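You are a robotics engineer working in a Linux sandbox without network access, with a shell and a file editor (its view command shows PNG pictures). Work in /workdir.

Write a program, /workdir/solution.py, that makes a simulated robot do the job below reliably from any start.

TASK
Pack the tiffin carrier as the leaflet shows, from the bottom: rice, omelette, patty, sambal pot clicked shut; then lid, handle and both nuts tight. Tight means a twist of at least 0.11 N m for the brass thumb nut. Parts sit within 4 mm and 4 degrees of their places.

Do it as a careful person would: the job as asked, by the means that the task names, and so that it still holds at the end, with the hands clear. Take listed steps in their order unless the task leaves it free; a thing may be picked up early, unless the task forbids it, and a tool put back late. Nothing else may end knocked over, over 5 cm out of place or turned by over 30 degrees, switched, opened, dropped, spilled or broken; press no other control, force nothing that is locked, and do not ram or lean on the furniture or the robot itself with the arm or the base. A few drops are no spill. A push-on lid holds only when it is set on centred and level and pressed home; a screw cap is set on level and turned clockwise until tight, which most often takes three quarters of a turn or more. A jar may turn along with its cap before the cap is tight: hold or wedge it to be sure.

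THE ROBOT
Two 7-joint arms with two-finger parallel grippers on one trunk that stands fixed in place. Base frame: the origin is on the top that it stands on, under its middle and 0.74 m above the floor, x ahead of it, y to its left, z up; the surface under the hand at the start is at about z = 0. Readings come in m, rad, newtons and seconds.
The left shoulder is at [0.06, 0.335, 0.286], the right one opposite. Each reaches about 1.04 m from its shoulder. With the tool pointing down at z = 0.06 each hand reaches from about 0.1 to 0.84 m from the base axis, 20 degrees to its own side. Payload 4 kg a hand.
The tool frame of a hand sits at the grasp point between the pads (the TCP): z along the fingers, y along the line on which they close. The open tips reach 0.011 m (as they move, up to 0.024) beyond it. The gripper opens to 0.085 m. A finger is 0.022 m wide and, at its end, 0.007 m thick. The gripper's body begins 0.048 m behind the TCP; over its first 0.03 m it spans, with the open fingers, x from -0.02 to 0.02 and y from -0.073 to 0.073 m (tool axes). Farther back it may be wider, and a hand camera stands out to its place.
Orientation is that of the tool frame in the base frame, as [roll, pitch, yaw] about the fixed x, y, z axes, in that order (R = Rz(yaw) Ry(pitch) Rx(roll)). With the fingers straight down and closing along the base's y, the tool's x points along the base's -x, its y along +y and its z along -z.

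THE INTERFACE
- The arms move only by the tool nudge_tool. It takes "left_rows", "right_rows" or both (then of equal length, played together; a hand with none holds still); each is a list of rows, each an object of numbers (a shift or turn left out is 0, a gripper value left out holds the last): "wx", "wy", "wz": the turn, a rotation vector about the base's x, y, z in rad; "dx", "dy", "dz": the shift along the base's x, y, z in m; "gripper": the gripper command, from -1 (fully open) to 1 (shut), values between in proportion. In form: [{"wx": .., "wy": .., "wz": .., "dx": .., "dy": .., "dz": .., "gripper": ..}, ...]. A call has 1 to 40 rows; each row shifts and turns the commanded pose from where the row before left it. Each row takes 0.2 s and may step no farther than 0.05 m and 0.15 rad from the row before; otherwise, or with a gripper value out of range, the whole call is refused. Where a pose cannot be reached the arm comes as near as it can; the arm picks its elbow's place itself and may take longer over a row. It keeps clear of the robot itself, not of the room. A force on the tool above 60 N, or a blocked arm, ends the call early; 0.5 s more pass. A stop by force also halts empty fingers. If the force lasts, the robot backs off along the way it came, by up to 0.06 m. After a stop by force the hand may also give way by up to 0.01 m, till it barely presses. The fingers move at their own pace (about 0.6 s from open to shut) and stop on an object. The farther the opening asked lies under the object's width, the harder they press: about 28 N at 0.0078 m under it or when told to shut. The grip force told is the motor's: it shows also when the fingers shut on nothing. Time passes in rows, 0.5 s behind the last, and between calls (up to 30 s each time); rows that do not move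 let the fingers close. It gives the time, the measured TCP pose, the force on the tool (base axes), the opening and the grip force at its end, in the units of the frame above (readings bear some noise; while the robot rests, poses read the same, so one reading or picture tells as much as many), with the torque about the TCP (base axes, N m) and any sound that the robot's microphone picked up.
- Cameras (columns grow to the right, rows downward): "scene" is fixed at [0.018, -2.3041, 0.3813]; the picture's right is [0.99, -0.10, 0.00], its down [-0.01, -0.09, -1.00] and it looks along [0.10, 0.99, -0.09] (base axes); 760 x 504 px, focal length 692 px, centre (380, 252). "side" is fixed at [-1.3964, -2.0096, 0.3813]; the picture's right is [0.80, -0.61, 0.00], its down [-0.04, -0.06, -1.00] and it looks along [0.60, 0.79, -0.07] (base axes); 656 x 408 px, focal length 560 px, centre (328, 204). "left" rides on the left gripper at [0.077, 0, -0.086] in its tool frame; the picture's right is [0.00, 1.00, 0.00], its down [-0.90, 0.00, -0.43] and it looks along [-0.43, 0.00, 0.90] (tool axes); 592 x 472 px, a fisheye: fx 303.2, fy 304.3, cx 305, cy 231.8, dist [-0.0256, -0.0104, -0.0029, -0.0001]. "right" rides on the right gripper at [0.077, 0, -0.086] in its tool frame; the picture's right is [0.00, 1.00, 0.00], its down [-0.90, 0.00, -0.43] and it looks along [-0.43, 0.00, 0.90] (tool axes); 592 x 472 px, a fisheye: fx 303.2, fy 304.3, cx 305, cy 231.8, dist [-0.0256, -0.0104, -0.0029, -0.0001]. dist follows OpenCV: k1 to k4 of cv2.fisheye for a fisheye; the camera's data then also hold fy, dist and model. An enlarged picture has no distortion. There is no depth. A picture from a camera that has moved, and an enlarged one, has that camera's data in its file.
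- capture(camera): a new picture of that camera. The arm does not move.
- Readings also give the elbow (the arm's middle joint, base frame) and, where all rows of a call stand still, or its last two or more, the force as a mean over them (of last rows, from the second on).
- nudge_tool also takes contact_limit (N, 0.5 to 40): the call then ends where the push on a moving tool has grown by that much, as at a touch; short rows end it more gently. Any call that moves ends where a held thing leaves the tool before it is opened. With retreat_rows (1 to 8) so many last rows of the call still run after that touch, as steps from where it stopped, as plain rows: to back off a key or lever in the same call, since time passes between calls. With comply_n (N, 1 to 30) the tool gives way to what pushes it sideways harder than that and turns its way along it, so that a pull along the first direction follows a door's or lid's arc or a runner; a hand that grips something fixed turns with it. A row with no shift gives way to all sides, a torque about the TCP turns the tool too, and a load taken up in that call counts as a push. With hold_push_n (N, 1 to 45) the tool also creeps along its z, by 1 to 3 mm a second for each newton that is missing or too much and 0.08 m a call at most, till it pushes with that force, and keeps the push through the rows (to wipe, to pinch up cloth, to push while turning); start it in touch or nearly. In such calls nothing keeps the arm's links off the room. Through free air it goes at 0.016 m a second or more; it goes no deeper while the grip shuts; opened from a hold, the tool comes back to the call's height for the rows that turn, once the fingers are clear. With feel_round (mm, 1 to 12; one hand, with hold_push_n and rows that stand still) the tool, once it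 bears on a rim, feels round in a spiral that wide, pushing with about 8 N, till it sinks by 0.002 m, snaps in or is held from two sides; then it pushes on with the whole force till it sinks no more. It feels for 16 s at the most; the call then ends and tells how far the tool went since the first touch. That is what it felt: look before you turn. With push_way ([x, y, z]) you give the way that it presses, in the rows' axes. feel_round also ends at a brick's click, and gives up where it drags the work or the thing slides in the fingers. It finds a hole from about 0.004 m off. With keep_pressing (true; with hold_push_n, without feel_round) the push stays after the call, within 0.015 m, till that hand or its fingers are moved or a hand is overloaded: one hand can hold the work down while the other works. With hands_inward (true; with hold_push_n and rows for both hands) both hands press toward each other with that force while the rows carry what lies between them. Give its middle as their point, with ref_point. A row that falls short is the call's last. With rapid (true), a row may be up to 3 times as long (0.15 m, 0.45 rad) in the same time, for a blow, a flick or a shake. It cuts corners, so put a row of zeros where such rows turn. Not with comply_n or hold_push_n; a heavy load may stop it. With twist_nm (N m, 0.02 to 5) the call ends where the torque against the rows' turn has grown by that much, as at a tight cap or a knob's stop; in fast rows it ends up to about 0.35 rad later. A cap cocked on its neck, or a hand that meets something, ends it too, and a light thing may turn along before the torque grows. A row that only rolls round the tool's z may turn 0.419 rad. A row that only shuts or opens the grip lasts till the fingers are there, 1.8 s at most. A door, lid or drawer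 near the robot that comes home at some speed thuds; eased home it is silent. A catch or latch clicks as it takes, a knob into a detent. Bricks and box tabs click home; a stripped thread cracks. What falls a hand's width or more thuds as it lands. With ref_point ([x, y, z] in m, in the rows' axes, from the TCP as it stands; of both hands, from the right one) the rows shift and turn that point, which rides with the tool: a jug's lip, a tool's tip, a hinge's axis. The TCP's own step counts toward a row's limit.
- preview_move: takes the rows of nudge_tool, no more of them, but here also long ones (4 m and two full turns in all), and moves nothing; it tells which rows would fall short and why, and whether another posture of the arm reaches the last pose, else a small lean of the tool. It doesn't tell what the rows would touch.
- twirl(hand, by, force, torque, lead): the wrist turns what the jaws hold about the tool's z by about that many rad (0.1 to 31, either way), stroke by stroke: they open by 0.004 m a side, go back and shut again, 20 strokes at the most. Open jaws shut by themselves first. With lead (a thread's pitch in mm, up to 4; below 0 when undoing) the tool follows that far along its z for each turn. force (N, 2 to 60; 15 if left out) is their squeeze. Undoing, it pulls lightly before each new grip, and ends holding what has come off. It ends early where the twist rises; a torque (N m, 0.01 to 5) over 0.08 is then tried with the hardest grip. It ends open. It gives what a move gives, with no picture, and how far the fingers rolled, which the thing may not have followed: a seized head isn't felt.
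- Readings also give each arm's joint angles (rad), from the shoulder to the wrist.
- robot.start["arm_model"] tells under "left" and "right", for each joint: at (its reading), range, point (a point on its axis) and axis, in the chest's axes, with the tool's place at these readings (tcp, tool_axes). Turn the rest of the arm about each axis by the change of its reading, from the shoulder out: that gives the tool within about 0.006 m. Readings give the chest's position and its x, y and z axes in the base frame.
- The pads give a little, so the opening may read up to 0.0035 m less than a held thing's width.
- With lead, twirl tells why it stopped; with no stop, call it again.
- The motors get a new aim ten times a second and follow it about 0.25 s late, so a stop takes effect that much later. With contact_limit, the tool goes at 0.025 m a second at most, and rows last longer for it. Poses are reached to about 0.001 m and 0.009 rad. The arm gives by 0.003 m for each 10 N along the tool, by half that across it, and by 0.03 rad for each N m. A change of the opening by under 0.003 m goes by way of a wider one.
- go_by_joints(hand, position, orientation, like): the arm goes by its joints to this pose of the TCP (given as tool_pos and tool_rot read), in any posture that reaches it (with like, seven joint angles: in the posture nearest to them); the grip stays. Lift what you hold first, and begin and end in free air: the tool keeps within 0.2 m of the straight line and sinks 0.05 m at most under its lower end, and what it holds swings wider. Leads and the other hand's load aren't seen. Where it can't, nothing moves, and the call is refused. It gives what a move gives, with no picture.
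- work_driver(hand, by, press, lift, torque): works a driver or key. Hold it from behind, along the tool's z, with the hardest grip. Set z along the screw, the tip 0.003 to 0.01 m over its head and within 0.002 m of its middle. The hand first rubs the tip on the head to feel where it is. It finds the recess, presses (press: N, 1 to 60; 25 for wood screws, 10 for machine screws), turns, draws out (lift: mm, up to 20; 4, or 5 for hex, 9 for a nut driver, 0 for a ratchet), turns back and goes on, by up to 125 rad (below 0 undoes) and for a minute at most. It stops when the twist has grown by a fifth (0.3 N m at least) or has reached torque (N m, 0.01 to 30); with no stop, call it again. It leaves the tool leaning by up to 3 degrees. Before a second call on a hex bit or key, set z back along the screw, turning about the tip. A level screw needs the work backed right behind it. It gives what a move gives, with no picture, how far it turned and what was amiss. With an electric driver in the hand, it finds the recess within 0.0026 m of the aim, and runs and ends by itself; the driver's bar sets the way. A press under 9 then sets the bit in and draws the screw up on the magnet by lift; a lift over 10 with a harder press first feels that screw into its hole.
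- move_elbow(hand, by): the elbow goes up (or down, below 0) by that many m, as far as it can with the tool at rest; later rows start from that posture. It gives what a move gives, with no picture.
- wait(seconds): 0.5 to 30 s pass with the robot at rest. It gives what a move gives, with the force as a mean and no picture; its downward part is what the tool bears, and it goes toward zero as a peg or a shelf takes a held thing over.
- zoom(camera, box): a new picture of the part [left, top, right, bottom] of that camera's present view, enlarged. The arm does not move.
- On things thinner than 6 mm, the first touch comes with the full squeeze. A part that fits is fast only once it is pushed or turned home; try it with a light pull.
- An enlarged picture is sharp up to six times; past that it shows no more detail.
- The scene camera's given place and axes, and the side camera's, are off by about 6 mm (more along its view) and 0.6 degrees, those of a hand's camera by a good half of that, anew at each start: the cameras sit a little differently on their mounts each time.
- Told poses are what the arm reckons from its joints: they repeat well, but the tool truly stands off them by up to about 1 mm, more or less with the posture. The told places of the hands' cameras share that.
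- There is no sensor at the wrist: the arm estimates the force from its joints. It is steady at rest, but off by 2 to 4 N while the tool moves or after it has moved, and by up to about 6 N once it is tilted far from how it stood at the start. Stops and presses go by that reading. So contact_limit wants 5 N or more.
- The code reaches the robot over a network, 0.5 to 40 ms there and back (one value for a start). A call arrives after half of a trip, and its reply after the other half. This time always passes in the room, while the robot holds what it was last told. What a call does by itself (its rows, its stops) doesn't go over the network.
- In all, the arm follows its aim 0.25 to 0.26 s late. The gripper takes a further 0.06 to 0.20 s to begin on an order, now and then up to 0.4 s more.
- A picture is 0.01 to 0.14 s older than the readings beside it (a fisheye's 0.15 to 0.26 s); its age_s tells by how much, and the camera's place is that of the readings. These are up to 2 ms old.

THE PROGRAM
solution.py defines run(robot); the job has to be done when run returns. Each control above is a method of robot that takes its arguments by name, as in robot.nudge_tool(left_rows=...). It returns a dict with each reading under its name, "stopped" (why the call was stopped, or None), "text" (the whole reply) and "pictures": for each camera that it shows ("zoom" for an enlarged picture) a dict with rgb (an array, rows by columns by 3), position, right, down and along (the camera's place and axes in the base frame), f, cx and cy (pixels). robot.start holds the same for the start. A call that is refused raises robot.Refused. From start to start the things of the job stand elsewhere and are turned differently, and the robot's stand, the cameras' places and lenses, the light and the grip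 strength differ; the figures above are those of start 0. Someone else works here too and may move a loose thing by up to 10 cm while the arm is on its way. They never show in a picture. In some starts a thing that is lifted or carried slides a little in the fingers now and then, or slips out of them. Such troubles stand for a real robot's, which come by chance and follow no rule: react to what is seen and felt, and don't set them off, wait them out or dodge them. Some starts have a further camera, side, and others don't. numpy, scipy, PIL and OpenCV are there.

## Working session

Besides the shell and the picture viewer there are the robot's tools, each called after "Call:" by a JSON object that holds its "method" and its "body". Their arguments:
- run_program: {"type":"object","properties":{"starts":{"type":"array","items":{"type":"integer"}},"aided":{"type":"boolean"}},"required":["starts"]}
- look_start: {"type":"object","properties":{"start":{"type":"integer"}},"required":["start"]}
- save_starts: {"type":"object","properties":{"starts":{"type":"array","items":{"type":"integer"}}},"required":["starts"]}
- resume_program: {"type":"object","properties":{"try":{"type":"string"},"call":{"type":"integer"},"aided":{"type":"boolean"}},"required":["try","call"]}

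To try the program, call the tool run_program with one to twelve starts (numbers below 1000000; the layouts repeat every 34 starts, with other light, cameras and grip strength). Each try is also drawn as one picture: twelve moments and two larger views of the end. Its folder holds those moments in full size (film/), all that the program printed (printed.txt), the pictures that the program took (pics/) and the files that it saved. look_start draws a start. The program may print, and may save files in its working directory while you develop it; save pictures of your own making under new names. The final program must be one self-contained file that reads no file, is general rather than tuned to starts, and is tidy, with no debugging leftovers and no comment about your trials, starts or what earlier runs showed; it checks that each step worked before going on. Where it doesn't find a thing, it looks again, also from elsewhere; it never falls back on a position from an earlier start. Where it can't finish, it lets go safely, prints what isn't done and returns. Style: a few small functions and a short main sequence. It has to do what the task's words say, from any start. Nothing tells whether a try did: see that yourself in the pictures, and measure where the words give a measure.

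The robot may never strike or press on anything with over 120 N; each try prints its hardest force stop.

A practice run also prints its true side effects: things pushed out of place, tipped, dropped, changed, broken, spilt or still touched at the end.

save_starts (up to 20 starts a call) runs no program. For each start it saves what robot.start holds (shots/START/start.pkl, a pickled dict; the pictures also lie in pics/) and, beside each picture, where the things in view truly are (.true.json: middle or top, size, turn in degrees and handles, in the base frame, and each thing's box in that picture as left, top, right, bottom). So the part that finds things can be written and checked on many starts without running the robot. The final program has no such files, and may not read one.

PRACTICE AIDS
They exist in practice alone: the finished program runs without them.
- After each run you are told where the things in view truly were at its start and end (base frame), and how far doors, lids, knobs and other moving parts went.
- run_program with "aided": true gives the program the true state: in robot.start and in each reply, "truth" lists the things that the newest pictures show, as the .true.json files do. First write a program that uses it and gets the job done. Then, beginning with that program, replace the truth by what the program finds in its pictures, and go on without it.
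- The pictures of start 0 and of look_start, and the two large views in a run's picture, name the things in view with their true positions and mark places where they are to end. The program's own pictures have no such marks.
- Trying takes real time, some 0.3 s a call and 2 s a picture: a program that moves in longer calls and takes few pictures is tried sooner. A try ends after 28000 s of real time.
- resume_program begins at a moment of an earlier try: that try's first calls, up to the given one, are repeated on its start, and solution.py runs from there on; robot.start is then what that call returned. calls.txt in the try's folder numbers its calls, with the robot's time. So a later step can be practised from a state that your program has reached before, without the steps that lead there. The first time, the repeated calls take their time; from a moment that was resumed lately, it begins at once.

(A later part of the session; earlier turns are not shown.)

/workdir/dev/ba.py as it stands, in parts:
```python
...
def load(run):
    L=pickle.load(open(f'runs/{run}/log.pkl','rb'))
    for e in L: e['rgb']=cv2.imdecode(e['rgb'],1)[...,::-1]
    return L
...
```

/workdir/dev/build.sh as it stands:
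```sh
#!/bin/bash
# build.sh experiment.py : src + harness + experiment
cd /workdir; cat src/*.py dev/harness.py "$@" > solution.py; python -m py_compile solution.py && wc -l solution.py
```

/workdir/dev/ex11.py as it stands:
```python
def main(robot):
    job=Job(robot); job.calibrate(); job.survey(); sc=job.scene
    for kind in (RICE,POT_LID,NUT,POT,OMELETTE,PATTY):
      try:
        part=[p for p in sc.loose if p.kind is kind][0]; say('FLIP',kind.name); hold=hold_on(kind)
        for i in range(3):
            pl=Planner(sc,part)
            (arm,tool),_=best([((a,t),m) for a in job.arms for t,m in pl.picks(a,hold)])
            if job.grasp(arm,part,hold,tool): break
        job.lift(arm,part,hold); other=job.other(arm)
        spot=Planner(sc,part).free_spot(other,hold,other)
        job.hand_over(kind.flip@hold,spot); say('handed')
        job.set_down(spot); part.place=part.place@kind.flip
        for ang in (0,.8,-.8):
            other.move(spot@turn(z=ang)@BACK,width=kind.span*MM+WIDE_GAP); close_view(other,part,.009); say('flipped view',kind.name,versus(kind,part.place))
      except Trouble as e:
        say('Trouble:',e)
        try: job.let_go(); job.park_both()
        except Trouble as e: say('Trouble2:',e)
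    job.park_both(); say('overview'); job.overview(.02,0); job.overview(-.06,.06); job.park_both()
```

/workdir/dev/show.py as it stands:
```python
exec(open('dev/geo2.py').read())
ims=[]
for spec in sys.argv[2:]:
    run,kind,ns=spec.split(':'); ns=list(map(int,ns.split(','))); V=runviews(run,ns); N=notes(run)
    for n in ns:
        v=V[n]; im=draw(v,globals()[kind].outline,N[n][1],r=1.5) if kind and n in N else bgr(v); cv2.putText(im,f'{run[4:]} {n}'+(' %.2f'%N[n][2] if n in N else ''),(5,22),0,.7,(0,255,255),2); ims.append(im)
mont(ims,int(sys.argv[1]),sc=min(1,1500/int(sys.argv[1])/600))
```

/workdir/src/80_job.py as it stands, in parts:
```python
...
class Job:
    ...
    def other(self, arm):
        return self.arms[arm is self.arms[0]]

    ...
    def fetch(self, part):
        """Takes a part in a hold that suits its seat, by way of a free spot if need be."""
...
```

Call:
{"method": "run_program", "body": {"starts": [2,17], "aided": true}}

```text
start 2: the program ran to its end; ended at 36 s after 23 calls; force stops 0; side effects: none; picture: runs/014_start2/film.png
truly, at the start (base frame, m): tiffin frame middle [0.353, 0.087, 0.119], turned 86.0 degrees; enamel tin middle [0.192, 0.321, 0.031], turned -102.0 degrees; enamel tin middle [0.4, 0.322, 0.031], turned -72.0 degrees; enamel tin middle [0.148, -0.042, 0.028], turned -157.0 degrees; enamel tin middle [0.413, -0.088, 0.031], turned -90.0 degrees; rice mound middle [0.195, 0.468, 0.024], turned 102.0 degrees; spring onion omelette middle [0.22, 0.566, 0.016], turned 163.0 degrees; potato patty middle [0.332, -0.321, 0.019], turned -87.0 degrees; sambal pot middle [0.589, -0.272, 0.012], turned 39.0 degrees; enamel lid middle [0.46, 0.573, 0.018], turned 62.0 degrees; carrying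 handle middle [0.453, 0.112, 0.032], turned -90.0 degrees; sambal pot lid middle [0.361, -0.228, 0.014], turned -74.0 degrees; brass thumb nut middle [0.019, -0.169, 0.008], turned -74.0 degrees; brass thumb nut middle [0.451, -0.333, 0.016], turned 31.0 degrees; beige prep board middle [0.338, 0.112, 0.004], turned -90.0 degrees; tiffin leaflet middle [0.631, 0.093, 0.133], turned -90.0 degrees
truly, at the end (base frame, m): tiffin frame middle [0.353, 0.087, 0.119], turned 86.0 degrees; enamel tin middle [0.192, 0.321, 0.031], turned -102.0 degrees; enamel tin middle [0.4, 0.322, 0.031], turned -72.0 degrees; enamel tin middle [0.148, -0.042, 0.028], turned -157.0 degrees; enamel tin middle [0.413, -0.088, 0.031], turned -90.0 degrees; rice mound middle [0.195, 0.468, 0.024], turned 102.0 degrees; spring onion omelette middle [0.22, 0.566, 0.016], turned 163.0 degrees; potato patty middle [0.332, -0.321, 0.019], turned -87.0 degrees; sambal pot middle [0.589, -0.272, 0.012], turned 39.0 degrees; enamel lid middle [0.46, 0.573, 0.018], turned 62.0 degrees; carrying handle middle [0.453, 0.112, 0.032], turned -90.0 degrees; sambal pot lid middle [0.361, -0.228, 0.014], turned -74.0 degrees; brass thumb nut middle [0.019, -0.169, 0.008], turned -74.0 degrees; brass thumb nut middle [0.451, -0.333, 0.016], turned 31.0 degrees; beige prep board middle [0.338, 0.112, 0.004], turned -90.0 degrees; tiffin leaflet middle [0.631, 0.093, 0.133], turned -90.0 degrees
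Traceback (most recent call last):
  File "solution.py", line 323, in best
    return max(results, key=lambda result: result[1])
ValueError: max() iterable argument is empty
real 98 s, robot 36 s, calls 23, cpu 32, seated 0 []

start 17: the program ran to its end; ended at 39 s after 22 calls; force stops 0; side effects: none; picture: runs/014_start17/film.png
truly, at the start (base frame, m): tiffin frame middle [0.25, -0.201, 0.119], turned 31.0 degrees; enamel tin middle [0.253, 0.054, 0.031], turned -120.0 degrees; enamel tin middle [0.413, 0.022, 0.031], turned -89.0 degrees; enamel tin middle [0.177, -0.533, 0.03], turned -78.0 degrees; enamel tin middle [0.419, -0.378, 0.031], turned -89.0 degrees; rice mound middle [0.15, 0.21, 0.02], turned -146.0 degrees; spring onion omelette middle [0.282, 0.315, 0.009], turned 69.0 degrees; potato patty middle [0.502, -0.679, 0.011], turned -58.0 degrees; sambal pot middle [0.597, -0.466, 0.012], turned -138.0 degrees; enamel lid middle [0.495, 0.203, 0.02], turned -8.0 degrees; carrying handle middle [0.456, -0.178, 0.032], turned -89.0 degrees; sambal pot lid middle [0.523, -0.593, 0.01], turned -14.0 degrees; brass thumb nut middle [0.289, -0.427, 0.016], turned -171.0 degrees; brass thumb nut middle [0.35, -0.737, 0.008], turned 180.0 degrees; tiffin leaflet middle [0.626, -0.174, 0.133], turned -92.0 degrees; beige prep board middle [0.341, -0.179, 0.004], turned -89.0 degrees
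truly, at the end (base frame, m): tiffin frame middle [0.25, -0.201, 0.119], turned 31.0 degrees; enamel tin middle [0.253, 0.054, 0.031], turned -120.0 degrees; enamel tin middle [0.413, 0.022, 0.031], turned -89.0 degrees; enamel tin middle [0.177, -0.533, 0.03], turned -78.0 degrees; enamel tin middle [0.419, -0.378, 0.031], turned -89.0 degrees; rice mound middle [0.15, 0.21, 0.02], turned -146.0 degrees; spring onion omelette middle [0.282, 0.315, 0.009], turned 69.0 degrees; potato patty middle [0.502, -0.679, 0.011], turned -58.0 degrees; sambal pot middle [0.597, -0.466, 0.012], turned -138.0 degrees; enamel lid middle [0.495, 0.203, 0.02], turned -8.0 degrees; carrying handle middle [0.456, -0.178, 0.032], turned -89.0 degrees; sambal pot lid middle [0.523, -0.593, 0.01], turned -14.0 degrees; brass thumb nut middle [0.289, -0.427, 0.016], turned -171.0 degrees; brass thumb nut middle [0.35, -0.737, 0.008], turned 180.0 degrees; beige prep board middle [0.341, -0.179, 0.004], turned -89.0 degrees; tiffin leaflet middle [0.626, -0.174, 0.133], turned -92.0 degrees
Traceback (most recent call last):
  File "solution.py", line 323, in best
    return max(results, key=lambda result: result[1])
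ValueError: max() iterable argument is empty
real 93 s, robot 39 s, calls 22, cpu 24, seated 0 []
```

```bash
cd /workdir; python - <<'E'
s=open('dev/ex11.py').read()
a=s.index("        for i in range(3):"); b=s.index("other=job.other(arm)")
s=s[:a]+"        job.fetch(part); arm=job.load.arm; "+s[b:]
open('dev/ex11.py','w').write(s)
E
cat dev/ex11.py; dev/build.sh dev/ex11.py
```

```text
def main(robot):
    job=Job(robot); job.calibrate(); job.survey(); sc=job.scene
    for kind in (RICE,POT_LID,NUT,POT,OMELETTE,PATTY):
      try:
        part=[p for p in sc.loose if p.kind is kind][0]; say('FLIP',kind.name); hold=hold_on(kind)
        job.fetch(part); arm=job.load.arm; other=job.other(arm)
        spot=Planner(sc,part).free_spot(other,hold,other)
        job.hand_over(kind.flip@hold,spot); say('handed')
        job.set_down(spot); part.place=part.place@kind.flip
        for ang in (0,.8,-.8):
            other.move(spot@turn(z=ang)@BACK,width=kind.span*MM+WIDE_GAP); close_view(other,part,.009); say('flipped view',kind.name,versus(kind,part.place))
      except Trouble as e:
        say('Trouble:',e)
        try: job.let_go(); job.park_both()
        except Trouble as e: say('Trouble2:',e)
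    job.park_both(); say('overview'); job.overview(.02,0); job.overview(-.06,.06); job.park_both()
1619 solution.py
```

Call:
{"method": "run_program", "body": {"starts": [2,17], "aided": true}}

```text
start 2: the program ran to its end; ended at 694 s after 351 calls; force stops 0; side effects: none; picture: runs/015_start2/film.png
truly, at the start (base frame, m): tiffin frame middle [0.353, 0.087, 0.119], turned 86.0 degrees; enamel tin middle [0.192, 0.321, 0.031], turned -102.0 degrees; enamel tin middle [0.4, 0.322, 0.031], turned -72.0 degrees; enamel tin middle [0.148, -0.042, 0.028], turned -157.0 degrees; enamel tin middle [0.413, -0.088, 0.031], turned -90.0 degrees; rice mound middle [0.195, 0.468, 0.024], turned 102.0 degrees; spring onion omelette middle [0.22, 0.566, 0.016], turned 163.0 degrees; potato patty middle [0.332, -0.321, 0.019], turned -87.0 degrees; sambal pot middle [0.589, -0.272, 0.012], turned 39.0 degrees; enamel lid middle [0.46, 0.573, 0.018], turned 62.0 degrees; carrying handle middle [0.453, 0.112, 0.032], turned -90.0 degrees; sambal pot lid middle [0.361, -0.228, 0.014], turned -74.0 degrees; brass thumb nut middle [0.019, -0.169, 0.008], turned -74.0 degrees; brass thumb nut middle [0.451, -0.333, 0.016], turned 31.0 degrees; beige prep board middle [0.338, 0.112, 0.004], turned -90.0 degrees; tiffin leaflet middle [0.631, 0.093, 0.133], turned -90.0 degrees
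truly, at the end (base frame, m): tiffin frame middle [0.353, 0.087, 0.119], turned 86.0 degrees; enamel tin middle [0.192, 0.321, 0.031], turned -102.0 degrees; enamel tin middle [0.4, 0.322, 0.031], turned -72.0 degrees; enamel tin middle [0.148, -0.042, 0.028], turned -157.0 degrees; enamel tin middle [0.413, -0.088, 0.031], turned -90.0 degrees; rice mound middle [0.117, 0.117, 0.016], turned -92.0 degrees; spring onion omelette middle [0.433, -0.099, 0.022], turned -76.0 degrees; potato patty middle [0.332, -0.321, 0.019], turned -86.0 degrees; sambal pot middle [0.117, -0.185, 0.012], turned -169.0 degrees; enamel lid middle [0.46, 0.573, 0.018], turned 62.0 degrees; carrying handle middle [0.453, 0.112, 0.032], turned -90.0 degrees; sambal pot lid middle [0.258, -0.147, 0.014], turned -66.0 degrees; brass thumb nut middle [0.019, -0.169, 0.008], turned -74.0 degrees; orange t-shirt middle [0.284, -0.742, 0.01], its own corners (two of the hem, then the upper outer ends) [[0.492, -0.909, 0.002], [0.489, -0.601, 0.014], [0.261, -0.627, 0.012], [0.259, -0.874, 0.004]], the middle of its top edge [0.083, -0.727, 0.013], 63% lying open
real 1391 s, robot 694 s, calls 351, cpu 43, seated 0 []

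start 17: the program ran to its end; ended at 711 s after 388 calls; force stops 0; side effects: none; picture: runs/015_start17/film.png
truly, at the start (base frame, m): tiffin frame middle [0.25, -0.201, 0.119], turned 31.0 degrees; enamel tin middle [0.253, 0.054, 0.031], turned -120.0 degrees; enamel tin middle [0.413, 0.022, 0.031], turned -89.0 degrees; enamel tin middle [0.177, -0.533, 0.03], turned -78.0 degrees; enamel tin middle [0.419, -0.378, 0.031], turned -89.0 degrees; rice mound middle [0.15, 0.21, 0.02], turned -146.0 degrees; spring onion omelette middle [0.282, 0.315, 0.009], turned 69.0 degrees; potato patty middle [0.502, -0.679, 0.011], turned -58.0 degrees; sambal pot middle [0.597, -0.466, 0.012], turned -138.0 degrees; enamel lid middle [0.495, 0.203, 0.02], turned -8.0 degrees; carrying handle middle [0.456, -0.178, 0.032], turned -89.0 degrees; sambal pot lid middle [0.523, -0.593, 0.01], turned -14.0 degrees; brass thumb nut middle [0.289, -0.427, 0.016], turned -171.0 degrees; brass thumb nut middle [0.35, -0.737, 0.008], turned 180.0 degrees; tiffin leaflet middle [0.626, -0.174, 0.133], turned -92.0 degrees; beige prep board middle [0.341, -0.179, 0.004], turned -89.0 degrees
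truly, at the end (base frame, m): tiffin frame middle [0.25, -0.201, 0.119], turned 31.0 degrees; enamel tin middle [0.253, 0.054, 0.031], turned -120.0 degrees; enamel tin middle [0.413, 0.022, 0.031], turned -89.0 degrees; enamel tin middle [0.177, -0.533, 0.03], turned -78.0 degrees; enamel tin middle [0.419, -0.378, 0.031], turned -89.0 degrees; rice mound middle [0.072, 0.225, 0.016], turned -142.0 degrees; spring onion omelette middle [0.431, -0.557, 0.033], turned -45.0 degrees; potato patty middle [0.495, -0.673, 0.011], turned -45.0 degrees; sambal pot middle [0.406, -0.576, 0.02], turned -92.0 degrees; enamel lid middle [0.495, 0.203, 0.02], turned -8.0 degrees; carrying handle middle [0.456, -0.178, 0.032], turned -89.0 degrees; sambal pot lid middle [0.319, -0.078, 0.014], turned 34.0 degrees; brass thumb nut middle [0.289, -0.427, 0.016], turned -171.0 degrees; brass thumb nut middle [0.117, 0.081, 0.008], turned 150.0 degrees
real 1446 s, robot 711 s, calls 388, cpu 50, seated 0 []
```

```bash
cd /workdir; for s in 2 17; do grep -v "^\[.*\]  plan\|squeeze" runs/015_start$s/out.txt | cut -c1-190; done
```

```text
[23 37s] survey 13 board [337.21 113.88   0.03] frame [352.19  86.91  85.53]
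[23 37s] FLIP rice
[30 74s]   locate rice 0.68 at [194.94 467.76   7.74] tilt 0.0 | err [-0.05 -0.24] foot 8 tilt 0 moved 0.3
[36 83s]  set down [316.52 612.61  25.7 ]
[42 100s]   lower 1.6 F [0.3, -1.0, -0.2] off [0.48 0.29] 
[51 120s]   locate rice 0.84 at [317.25 614.43   0.06] tilt 0.0 | err [0.25 0.44] foot 0 tilt 0 moved 0.4
[69 149s]   hold 0.82 [-0.15 -0.06 -0.03 -0.   -0.    0.  ] at [420.13 -25.82 399.81] tilt 89.9 | err [ 0.09 -0.32] foot 367 tilt 90 g 3.9
[76 168s]   ! nudge_tool  stopped in row 3 (right hand): the held thing left the tool; the commanded pose is now the measured one
[83 177s]   hold 0.80 [-1.48  0.21  0.74  0.   -0.01 -0.01] at [ 422.12 -126.17  399.21] tilt 90.0 | err [-0.93 -0.67] foot 366 tilt 90 g 5.6
[83 177s] handed
[83 177s]  set down [117.21 113.78  25.99]
[91 200s]   lower 1.6 F [0.3, -0.3, -0.3] off [-0.11  0.42] 
[96 205s] flipped view rice at [117.13 115.7   31.  ] tilt 180.0 | err [ 0.13 -1.3 ] foot 0 tilt 180
[99 209s] flipped view rice at [117.13 115.7   31.  ] tilt 180.0 | err [ 0.13 -1.3 ] foot 0 tilt 180
[102 214s] flipped view rice at [117.13 115.7   31.  ] tilt 180.0 | err [ 0.13 -1.3 ] foot 0 tilt 180
[102 214s] FLIP pot lid
[109 225s]   locate pot lid 0.97 at [ 360.72 -227.96    8.14] tilt 0.1 | err [-0.29  0.04] foot 8 tilt 0 moved 0.6
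[119 242s]   hold 0.79 [ 0.02  0.01  0.46 -0.07  0.28 -0.11] at [419.69  23.85 399.84] tilt 89.9 | err [-0.32  0.35] foot 374 tilt 90 g 41.4
[129 265s]   hold 0.76 [-0.59 -0.07 -0.96  0.03 -3.34  0.  ] at [420.22 125.15 399.61] tilt 93.3 | err [0.24 0.66] foot 374 tilt 90 g 41.7
[129 265s] handed
[129 265s]  set down [ 257.33 -146.16   32.11]
[137 287s]   lower 0.1 F [1.9, 0.4, 1.4] off [ 0.37 -0.14] stop
[141 291s] flipped view pot lid at [ 257.95 -147.18   19.  ] tilt 180.0 | err [-0.05 -0.18] foot 8 tilt 180
[144 294s] flipped view pot lid at [ 257.95 -147.18   19.  ] tilt 180.0 | err [-0.05 -0.18] foot 8 tilt 180
[147 299s] flipped view pot lid at [ 257.95 -147.18   19.  ] tilt 180.0 | err [-0.05 -0.18] foot 8 tilt 180
[147 299s] FLIP nut
[156 324s]   locate nut 0.75 at [ 450.33 -332.67    7.92] tilt 1.5 | err [-0.46  0.37] foot 8 tilt 0 moved 0.7
[165 342s]   hold 0.78 [ 0.76  0.08 -0.09  0.    1.23  0.  ] at [418.79  28.37 399.47] tilt 90.1 | err [-0.39  1.37] foot 382 tilt 90 g 41.7
[177 367s]   hold 0.62 [-2.26 -0.01 -2.19  0.   -4.52  0.  ] at [421.79 130.42 396.84] tilt 94.5 | err [0.61 3.44] foot 382 tilt 90 g 41.9
[177 367s] handed
[177 367s]  set down [277.28 -46.15  36.18]
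[184 387s]   lower 1.3 F [0.5, -1.8, 1.8] off [ 0.22 -0.45] stop
[189 392s] flipped view nut at [279.4  -48.83  24.  ] tilt 180.0 | err [ 2.4  -2.83] foot 8 tilt 180
[192 396s] flipped view nut at [279.4  -48.83  24.  ] tilt 180.0 | err [ 2.4  -2.83] foot 8 tilt 180
[195 401s] flipped view nut at [279.4  -48.83  24.  ] tilt 180.0 | err [ 2.4  -2.83] foot 8 tilt 180
[195 401s] FLIP sambal pot
[205 427s]   locate sambal pot 0.90 at [ 588.69 -271.88   -0.62] tilt 0.1 | err [-0.29  0.13] foot 0 tilt 0 moved 1.4
[216 446s]   hold 0.83 [-0.12  0.03  0.18  0.21  0.   -0.12] at [420.02  27.13 400.11] tilt 89.7 | err [-0.98  0.13] foot 368 tilt 90 g 41.3
[229 472s]   hold 0.51 [ 1.38  0.01  2.16  0.15 -0.26  0.  ] at [421.26 125.44 400.12] tilt 89.9 | err [ 0.23 -1.56] foot 367 tilt 90 g 41.8
[229 472s] handed
[229 472s]  set down [ 117.35 -186.22   27.61]
[239 496s]   lower 1.3 F [0.0, -1.1, -0.5] off [-0.05 -0.38] 
[243 500s] flipped view sambal pot at [ 116.44 -185.51   24.  ] tilt 180.0 | err [-0.56 -0.51] foot 0 tilt 180
[246 504s] flipped view sambal pot at [ 116.44 -185.51   24.  ] tilt 180.0 | err [-0.56 -0.51] foot 0 tilt 180
[249 508s] flipped view sambal pot at [ 116.44 -185.51   24.  ] tilt 180.0 | err [-0.56 -0.51] foot 0 tilt 180
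[249 508s] FLIP omelette
[257 523s]   locate omelette 0.80 at [219.89 563.35   7.28] tilt 15.5 | err [-0.12 -0.41] foot -3 tilt 19 moved 0.7
[262 531s]   locate omelette 0.81 at [220.22 563.14   7.29] tilt 15.6 | err [ 0.23 -0.61] foot -3 tilt 19 moved 0.4
[267 541s]   ! nudge_tool  stopped in row 3 (left hand): the held thing left the tool; the commanded pose is now the measured one
[276 557s]   hold 0.88 [-0.5  -0.15  0.49 -0.11  0.    0.06] at [421.1  -25.57 399.95] tilt 90.1 | err [ 0.1  -0.22] foot 370 tilt 91 g 6.9
[285 580s]   ! nudge_tool thud stopped in row 3 (right hand): the held thing left the tool; the commanded pose is now the measured one
[289 585s] Trouble: the fingers have no proper hold on the omelette
[296 602s] Trouble2: the right arm fell short
[296 602s] FLIP patty
[301 618s]   locate patty 0.91 at [ 331.6  -320.93    7.94] tilt 0.0 | err [-0.41  0.07] foot 8 tilt 0 moved 0.8
[310 632s]   ! nudge_tool  stopped in row 2 (right hand): the held thing left the tool; the commanded pose is now the measured one
[310 632s] Trouble: stopped in row 2 (right hand): the held thing left the tool; the commanded pose is now the measured one
[316 646s] overview
[22 38s] survey 13 board [ 339.61 -178.01    0.64] frame [ 250.46 -202.09   30.47]
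[22 38s] FLIP rice
[28 71s]   MISSING locate 0.17 [152.65 209.91   4.12]
[28 71s] Trouble: the rice is not where it was
[33 82s] FLIP pot lid
[37 94s]   locate pot lid 0.88 at [ 521.96 -593.37    5.34] tilt 10.8 | err [-0.01 -0.36] foot -1 tilt 12 moved 0.8
[43 102s]  set down [320.46 -76.59  33.86]
[52 118s]   lower -0.4 F [-1.3, -1.5, 0.6] off [ 0.24 -0.31] 
[63 142s]   locate pot lid 0.98 at [318.96 -79.7    8.23] tilt 0.1 | err [-0.04 -0.69] foot 8 tilt 0 moved 1.2
[74 160s]   hold 0.82 [-0.19 -0.05 -0.06 -0.03  0.28  0.06] at [420.84 -23.47 399.94] tilt 90.2 | err [ 0.83 -0.97] foot 372 tilt 90 g 23.4
[89 187s]   hold 0.81 [-0.45 -0.09  0.56 -0.34  0.18 -0.02] at [ 421.44 -122.83  399.03] tilt 90.3 | err [-0.56 -0.33] foot 372 tilt 90 g 23.6
[89 187s] handed
[89 187s]  set down [318.5  -78.24  32.11]
[97 208s]   lower 0.9 F [-0.3, 1.3, -1.0] off [-0.2  -0.26] 
[102 212s] flipped view pot lid at [318.62 -78.26  19.  ] tilt 180.0 | err [-0.38 -0.26] foot 8 tilt 180
[105 216s] flipped view pot lid at [318.62 -78.26  19.  ] tilt 180.0 | err [-0.38 -0.26] foot 8 tilt 180
[108 221s] flipped view pot lid at [318.62 -78.26  19.  ] tilt 180.0 | err [-0.38 -0.26] foot 8 tilt 180
[108 221s] FLIP nut
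[115 234s]   locate nut 0.67 at [ 350.08 -736.9    -0.06] tilt 0.5 | err [0.06 0.03] foot 0 tilt 0 moved 1.0
[122 246s]  set down [138.51 -80.25  28.18]
[131 264s]   lower -0.2 F [0.5, -0.2, 1.5] off [0.39 0.55] stop
[143 288s]   locate nut 0.76 at [138.51 -81.01   0.6 ] tilt 0.7 | err [-0.49 -0.92] foot 0 tilt 0 moved 1.4
[156 311s]   hold 0.63 [ 0.18 -0.01 -0.96 -0.15  0.11  0.  ] at [419.62 -29.34 399.69] tilt 89.8 | err [0.6  0.66] foot 383 tilt 90 g 23.8
[166 334s]   hold 0.64 [-1.07 -0.07 -0.27 -0.15 -0.09  0.02] at [ 420.49 -129.59  398.73] tilt 90.1 | err [-0.52  0.41] foot 383 tilt 90 g 23.5
[166 334s] handed
[166 334s]  set down [116.72  79.51  28.18]
[174 356s]   lower -1.0 F [-0.7, -2.4, -0.6] off [ 0.18 -0.01] stop
[178 360s] flipped view nut at [117.22  80.59  16.  ] tilt 180.0 | err [ 0.22 -0.41] foot 0 tilt 180
[181 363s] flipped view nut at [117.22  80.59  16.  ] tilt 180.0 | err [ 0.22 -0.41] foot 0 tilt 180
[184 368s] flipped view nut at [117.22  80.59  16.  ] tilt 180.0 | err [ 0.22 -0.41] foot 0 tilt 180
[184 368s] FLIP sambal pot
[192 381s]   locate sambal pot 0.88 at [ 596.74 -465.13   -0.56] tilt 0.1 | err [-0.24  0.85] foot 0 tilt 0 moved 0.7
[197 388s]  set down [ 116.2  -100.92   29.36]
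[205 406s]   lower 6.3 F [-1.1, 2.8, 0.5] off [0.2  0.32] stop
[216 428s]   locate sambal pot 0.90 at [ 117.33 -100.96   -0.21] tilt 0.2 | err [ 0.35 -0.99] foot 0 tilt 0 moved 1.8
[231 450s]   hold 0.79 [ 0.19  0.13 -0.09  0.56  0.21 -0.  ] at [419.68 -27.7  400.07] tilt 90.4 | err [-0.31  0.3 ] foot 365 tilt 90 g 23.3
[246 478s]   hold 0.57 [-0.52  0.03  1.79  0.16  0.42 -0.02] at [ 419.72 -126.31  400.61] tilt 90.3 | err [-0.33  0.69] foot 366 tilt 90 g 23.7
[246 478s] handed
[246 478s]  set down [ 404.07 -577.32   35.61]
[249 491s]   ! nudge_tool thud stopped in row 7 (right hand): the held thing left the tool; the commanded pose is now the measured one
[249 491s] Trouble: stopped in row 7 (right hand): the held thing left the tool; the commanded pose is now the measured one
[254 504s] FLIP omelette
[259 512s]   locate omelette 0.96 at [282.29 314.37  -0.07] tilt 0.1 | err [ 0.28 -0.62] foot 0 tilt 0 moved 1.7
[268 525s]  set down [411.17 322.85  24.95]
[279 540s]   lower 1.0 F [1.5, -1.3, 0.2] off [-0.27  0.35] 
[288 551s]   locate omelette 0.92 at [413.33 323.38  -0.18] tilt 0.2 | err [ 1.3  -0.62] foot 0 tilt 0 moved 0.4
[307 578s]   hold 0.76 [-0.04 -0.05 -0.74 -0.    0.   -0.  ] at [419.58 -27.1  399.91] tilt 89.7 | err [ 0.6  -0.75] foot 367 tilt 90 g 4.9
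[322 607s]   hold 0.75 [-1.47  0.35  1.14  0.11 -0.   -0.  ] at [ 420.05 -126.09  398.07] tilt 89.8 | err [0.03 1.26] foot 366 tilt 92 g 4.6
[322 607s] handed
[322 607s]  set down [ 423.85 -557.1    34.16]
[332 629s] flipped view omelette at [ 425.43 -557.56   24.7 ] tilt 180.0 | err [-5.57 -0.56] foot 2 tilt 130
[335 632s] flipped view omelette at [ 425.43 -557.56   24.7 ] tilt 180.0 | err [-5.57 -0.56] foot 2 tilt 130
[338 637s] flipped view omelette at [ 425.43 -557.56   24.7 ] tilt 180.0 | err [-5.57 -0.56] foot 2 tilt 130
[338 637s] FLIP patty
[343 648s]   locate patty 0.98 at [ 501.52 -679.     -0.07] tilt 0.1 | err [-0.47 -0.01] foot 0 tilt 0 moved 0.4
[353 662s]  set down [217.15 -77.02  33.72]
[354 665s]   ! nudge_tool thud stopped in row 7 (right hand): the held thing left the tool; the commanded pose is now the measured one
[354 665s] Trouble: stopped in row 7 (right hand): the held thing left the tool; the commanded pose is now the measured one
[358 676s] overview
```

View /workdir/runs/015_start17/film.png

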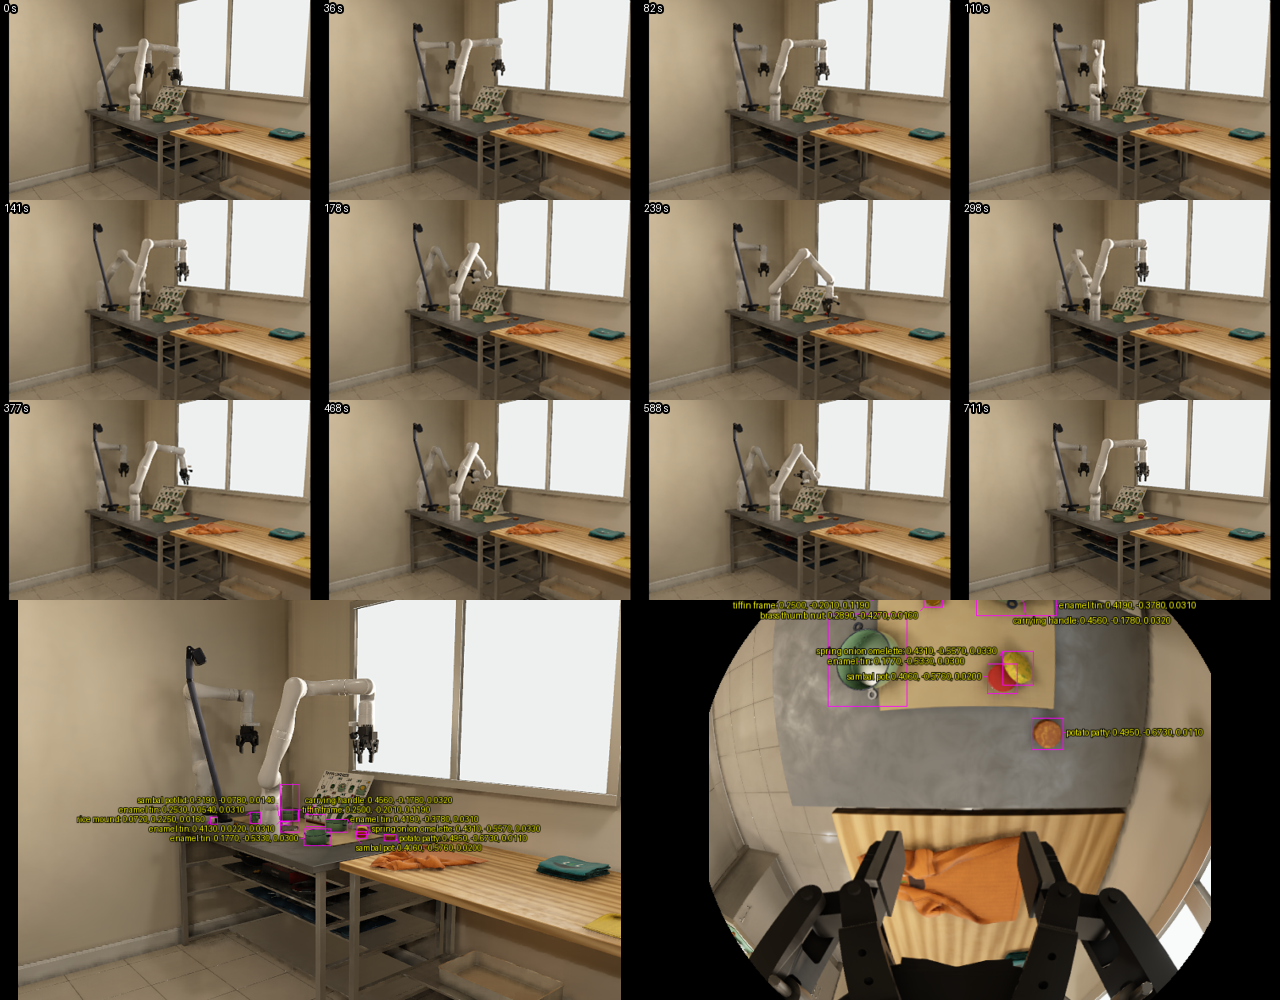

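```bash
cd /workdir; python dev/calls.py 015_start2 276-311 | cut -c1-210
```

```text
--
276 zoom     
277 go_by_joints [ 421.  -185.1  399.6] like [-0.43, 0.51, 0.0, 2.0, -1.22, 1.82, -0.59] -> t566.4 r [ 421.8 -185.3  400.1] [-14.8  89.9  75.4] w64.3 g0.2 F[-0.8 -3.6  3.1] J[-0.43, 0.52, -0.0, 1.98, -1.22, 1.8
278 nudge_tool 3 rows [0. 0. 0.] [0. 0. 0.] grip 71.7  -> t567.8 r [ 421.7 -185.3  400.1] [-17.6  89.9  72.2] w72.4 g0.0 F[-0.4 -3.2  2.2]    
279 nudge_tool 4 rows [ -0.7 100.2  -0.5] [-0.1  0.   0.2]  -> t569.1 r [419.9 -84.4 399.2] [-5.8 89.9 84.5] w72.4 g0.1 F[-0.5 -2.9  2.8]    
280 nudge_tool 2 rows [ 1. -1.  0.] [0. 0. 0.]  -> t570.1 r [421.2 -85.7 399.3] [172.4  90.  -97.4] w72.4 g0.1 F[ 0.1 -2.   4.2]    
281 nudge_tool 11 rows [-0.2 50.6  0.3] [ 0.   0.  -0.2] {'contact_limit': 9} -> t572.8 r [420.9 -35.6 398.8] [-178.6   90.   -88.4] w72.4 g0.0 F[-0.7 -4.1  3. ]    
282 nudge_tool 2 rows [0. 0. 1.] [0. 0. 0.]  -> t573.7 r [421.  -35.7 400.1] [-11.1  90.   79. ] w72.4 g0.0 F[ 0.  -4.   3.4]    
283 nudge_tool 3 rows [0. 0. 0.] [0. 0. 0.] grip 59.1  -> t575.1 r [421.  -35.7 400. ] [170.7  90.  -99.2] w59.2 g0.0 F[-0.5 -4.2  3.1]    
284 nudge_tool 3 rows [0. 0. 0.] [0. 0. 0.] grip 53.9  -> t577.1 r [420.8 -35.4 400.2] [-176.4   89.9  -86.2] w55.5 g4.0 F[-2.5 -3.   1.5]    
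285 nudge_tool 3 rows [0. 0. 0.] [0. 0. 0.] grip 71.7  -> t579.9 l [420.2   0.2 400.1] [89.8 -0.2  0.2] w72.1 g0.0 F[ 1.1 -1.1  0.6] stopped in row 3 (right hand): the held thing left the tool; the commanded po
286 nudge_tool 7 rows [ -0.4 100.   -0.4] [0. 0. 0.]  -> t581.8 l [419.6 100.3 399.1] [89.8 -0.2  0.2] w72.1 g0.2 F[ 1.9 -4.2  1.5]    
287 nudge_tool 7 rows [   0.3 -100.     0.2] [0. 0. 0.]  -> t583.7 r [ 421.4 -136.4  400.4] [177.9  90.  -92.4] w54.5 g0.0 F[ 0.8 -2.6  3.4]    
288 wait     
289 zoom     
290 wait     
291 wait     
292 nudge_tool 3 rows [0. 0. 0.] [0. 0. 0.] grip 63.5  -> t588.2 r [ 421.4 -135.9  400.4] [-4.8 90.  85. ] w63.3 g0.1 F[ 0.  -3.1  2.9]    
293 go_by_joints [337.  598.9 380. ] like [-0.77, 0.16, 0.0, 1.45, 0.0, 1.53, 2.34] -> t593.0 l [336.7 598.9 380.3] [-179.8   -0.2  -90. ] w72.1 g0.0 F[ 1.6  0.1 -0.2] J[-0.76, 0.17, 0.02, 1.44, -0.01, 1.54, 2.
294 go_by_joints [ 337.4 -620.   380. ] like [-0.81, 0.2, 0.0, 1.4, -0.0, 1.54, 2.38]   it found no way there; nothing moved 
295 nudge_tool 32 rows [ -84.  -484.1  -20.4] [   0.2  127.2 -127.2]  -> t601.2 r [ 340.5 -604.6  380.9] [176.3   0.5  93.5] w63.3 g0.1 F[ 0.7  1.3 -1.4]    ['right hand out of reach, approached as far as the a
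296 nudge_tool 1 rows [ -3.1 -15.4  -0.9] [ 0.4  3.7 -3.5]  -> t602.0 r [ 339.6 -604.4  381.3] [176.7   0.6  93.5] w63.3 g0.1 F[ 1.3  2.4 -1.6]    ['right hand out of reach, approached as far as the arm can: ro
297 go_by_joints [ 454.1 -489.1  330. ] like [-0.38, 0.26, 0.0, 1.47, 0.0, 1.4, -1.56] -> t610.0 r [ 454.4 -488.9  329.9] [-179.8   -0.1 -111. ] w63.3 g0.1 F[ 0.6  1.9 -1.1] J[-0.39, 0.27, -0.01, 1.46, 0.0, 1.4
298 go_by_joints [ 332.4 -320.7  330. ] like [0.05, -0.09, 0.0, 1.87, -0.0, 1.36, -0.05] -> t615.0 r [ 332.4 -320.3  330.3] [-179.9    0.1    0.1] w63.3 g0.1 F[ 1.1  0.8 -0.7] J[0.04, -0.08, 0.01, 1.86, 0.0, 1.
299 nudge_tool 9 rows [  -0.    -0.4 -245.2] [-0.1 -0.1 -0.1] grip 67.7  -> t617.4 r [ 332.2 -320.6   85.1] [-179.9    0.3    0. ] w68.4 g0.0 F[ 1.   1.5 -1. ]    
300 wait     
301 zoom     
302 nudge_tool 2 rows [-1.  0. -1.] [0. 0. 0.]  -> t619.6 r [ 331.3 -320.8   84.6] [-179.9    0.2    0. ] w68.4 g0.1 F[ 0.6  0.4 -1. ]    
303 nudge_tool 10 rows [  0.3  -0.1 -49.7] [-0.1 -0.3  0. ] {'contact_limit': 9} -> t622.2 r [ 331.5 -321.    34.8] [-179.9   -0.2    0. ] w68.4 g0.1 F[ 1.   1.8 -0.3]    
304 nudge_tool 3 rows [0. 0. 0.] [0. 0. 0.] grip 55.1  -> t623.5 r [ 331.5 -320.9   34.8] [179.6  -0.3   0. ] w55.2 g0.0 F[ 1.2  2.  -0.8]    
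305 nudge_tool 3 rows [0. 0. 0.] [0. 0. 0.] grip 49.9  -> t625.4 r [ 331.5 -320.9   34.9] [179.7  -0.3   0. ] w50.8 g1.5 F[ 0.8  2.4 -0.7]    
306 nudge_tool 3 rows [0. 0. 0.] [0. 0. 0.] grip 54.6  -> t626.7 r [ 331.5 -320.9   34.9] [179.7  -0.3   0. ] w54.5 g0.0 F[ 0.6  2.  -0.9]    
307 nudge_tool 3 rows [0. 0. 0.] [0. 0. 0.] grip 49.4  -> t628.0 r [ 331.5 -320.9   35. ] [179.7  -0.3   0. ] w50.4 g2.4 F[ 0.7  2.1 -0.4]    
308 nudge_tool 3 rows [0. 0. 0.] [0. 0. 0.] grip 54.1  -> t629.4 r [ 331.4 -320.9   33.7] [179.7  -0.3   0. ] w54.0 g0.0 F[ 0.1  1.7 -1.7]    
309 nudge_tool 3 rows [0. 0. 0.] [0. 0. 0.] grip 48.9  -> t630.7 r [ 331.3 -321.    35. ] [179.7  -0.3   0. ] w50.0 g4.8 F[-1.2  2.   0. ]    
310 nudge_tool 2 rows [ 0.  0. 12.] [0. 0. 0.]  -> t632.4 r [ 331.7 -320.8   46. ] [179.7  -0.4   0. ] w49.2 g0.0 F[ 0.2  1.2 -2.5] stopped in row 2 (right hand): the held thing left the tool; the commanded pos
311 wait     
```

```bash
cd /workdir; python dev/show.py 5 015_start2::96,141,189,243,246 015_start17::102,178,332,259,343 015_start2::51,109,156,205,257
```

```text
(no output)
```

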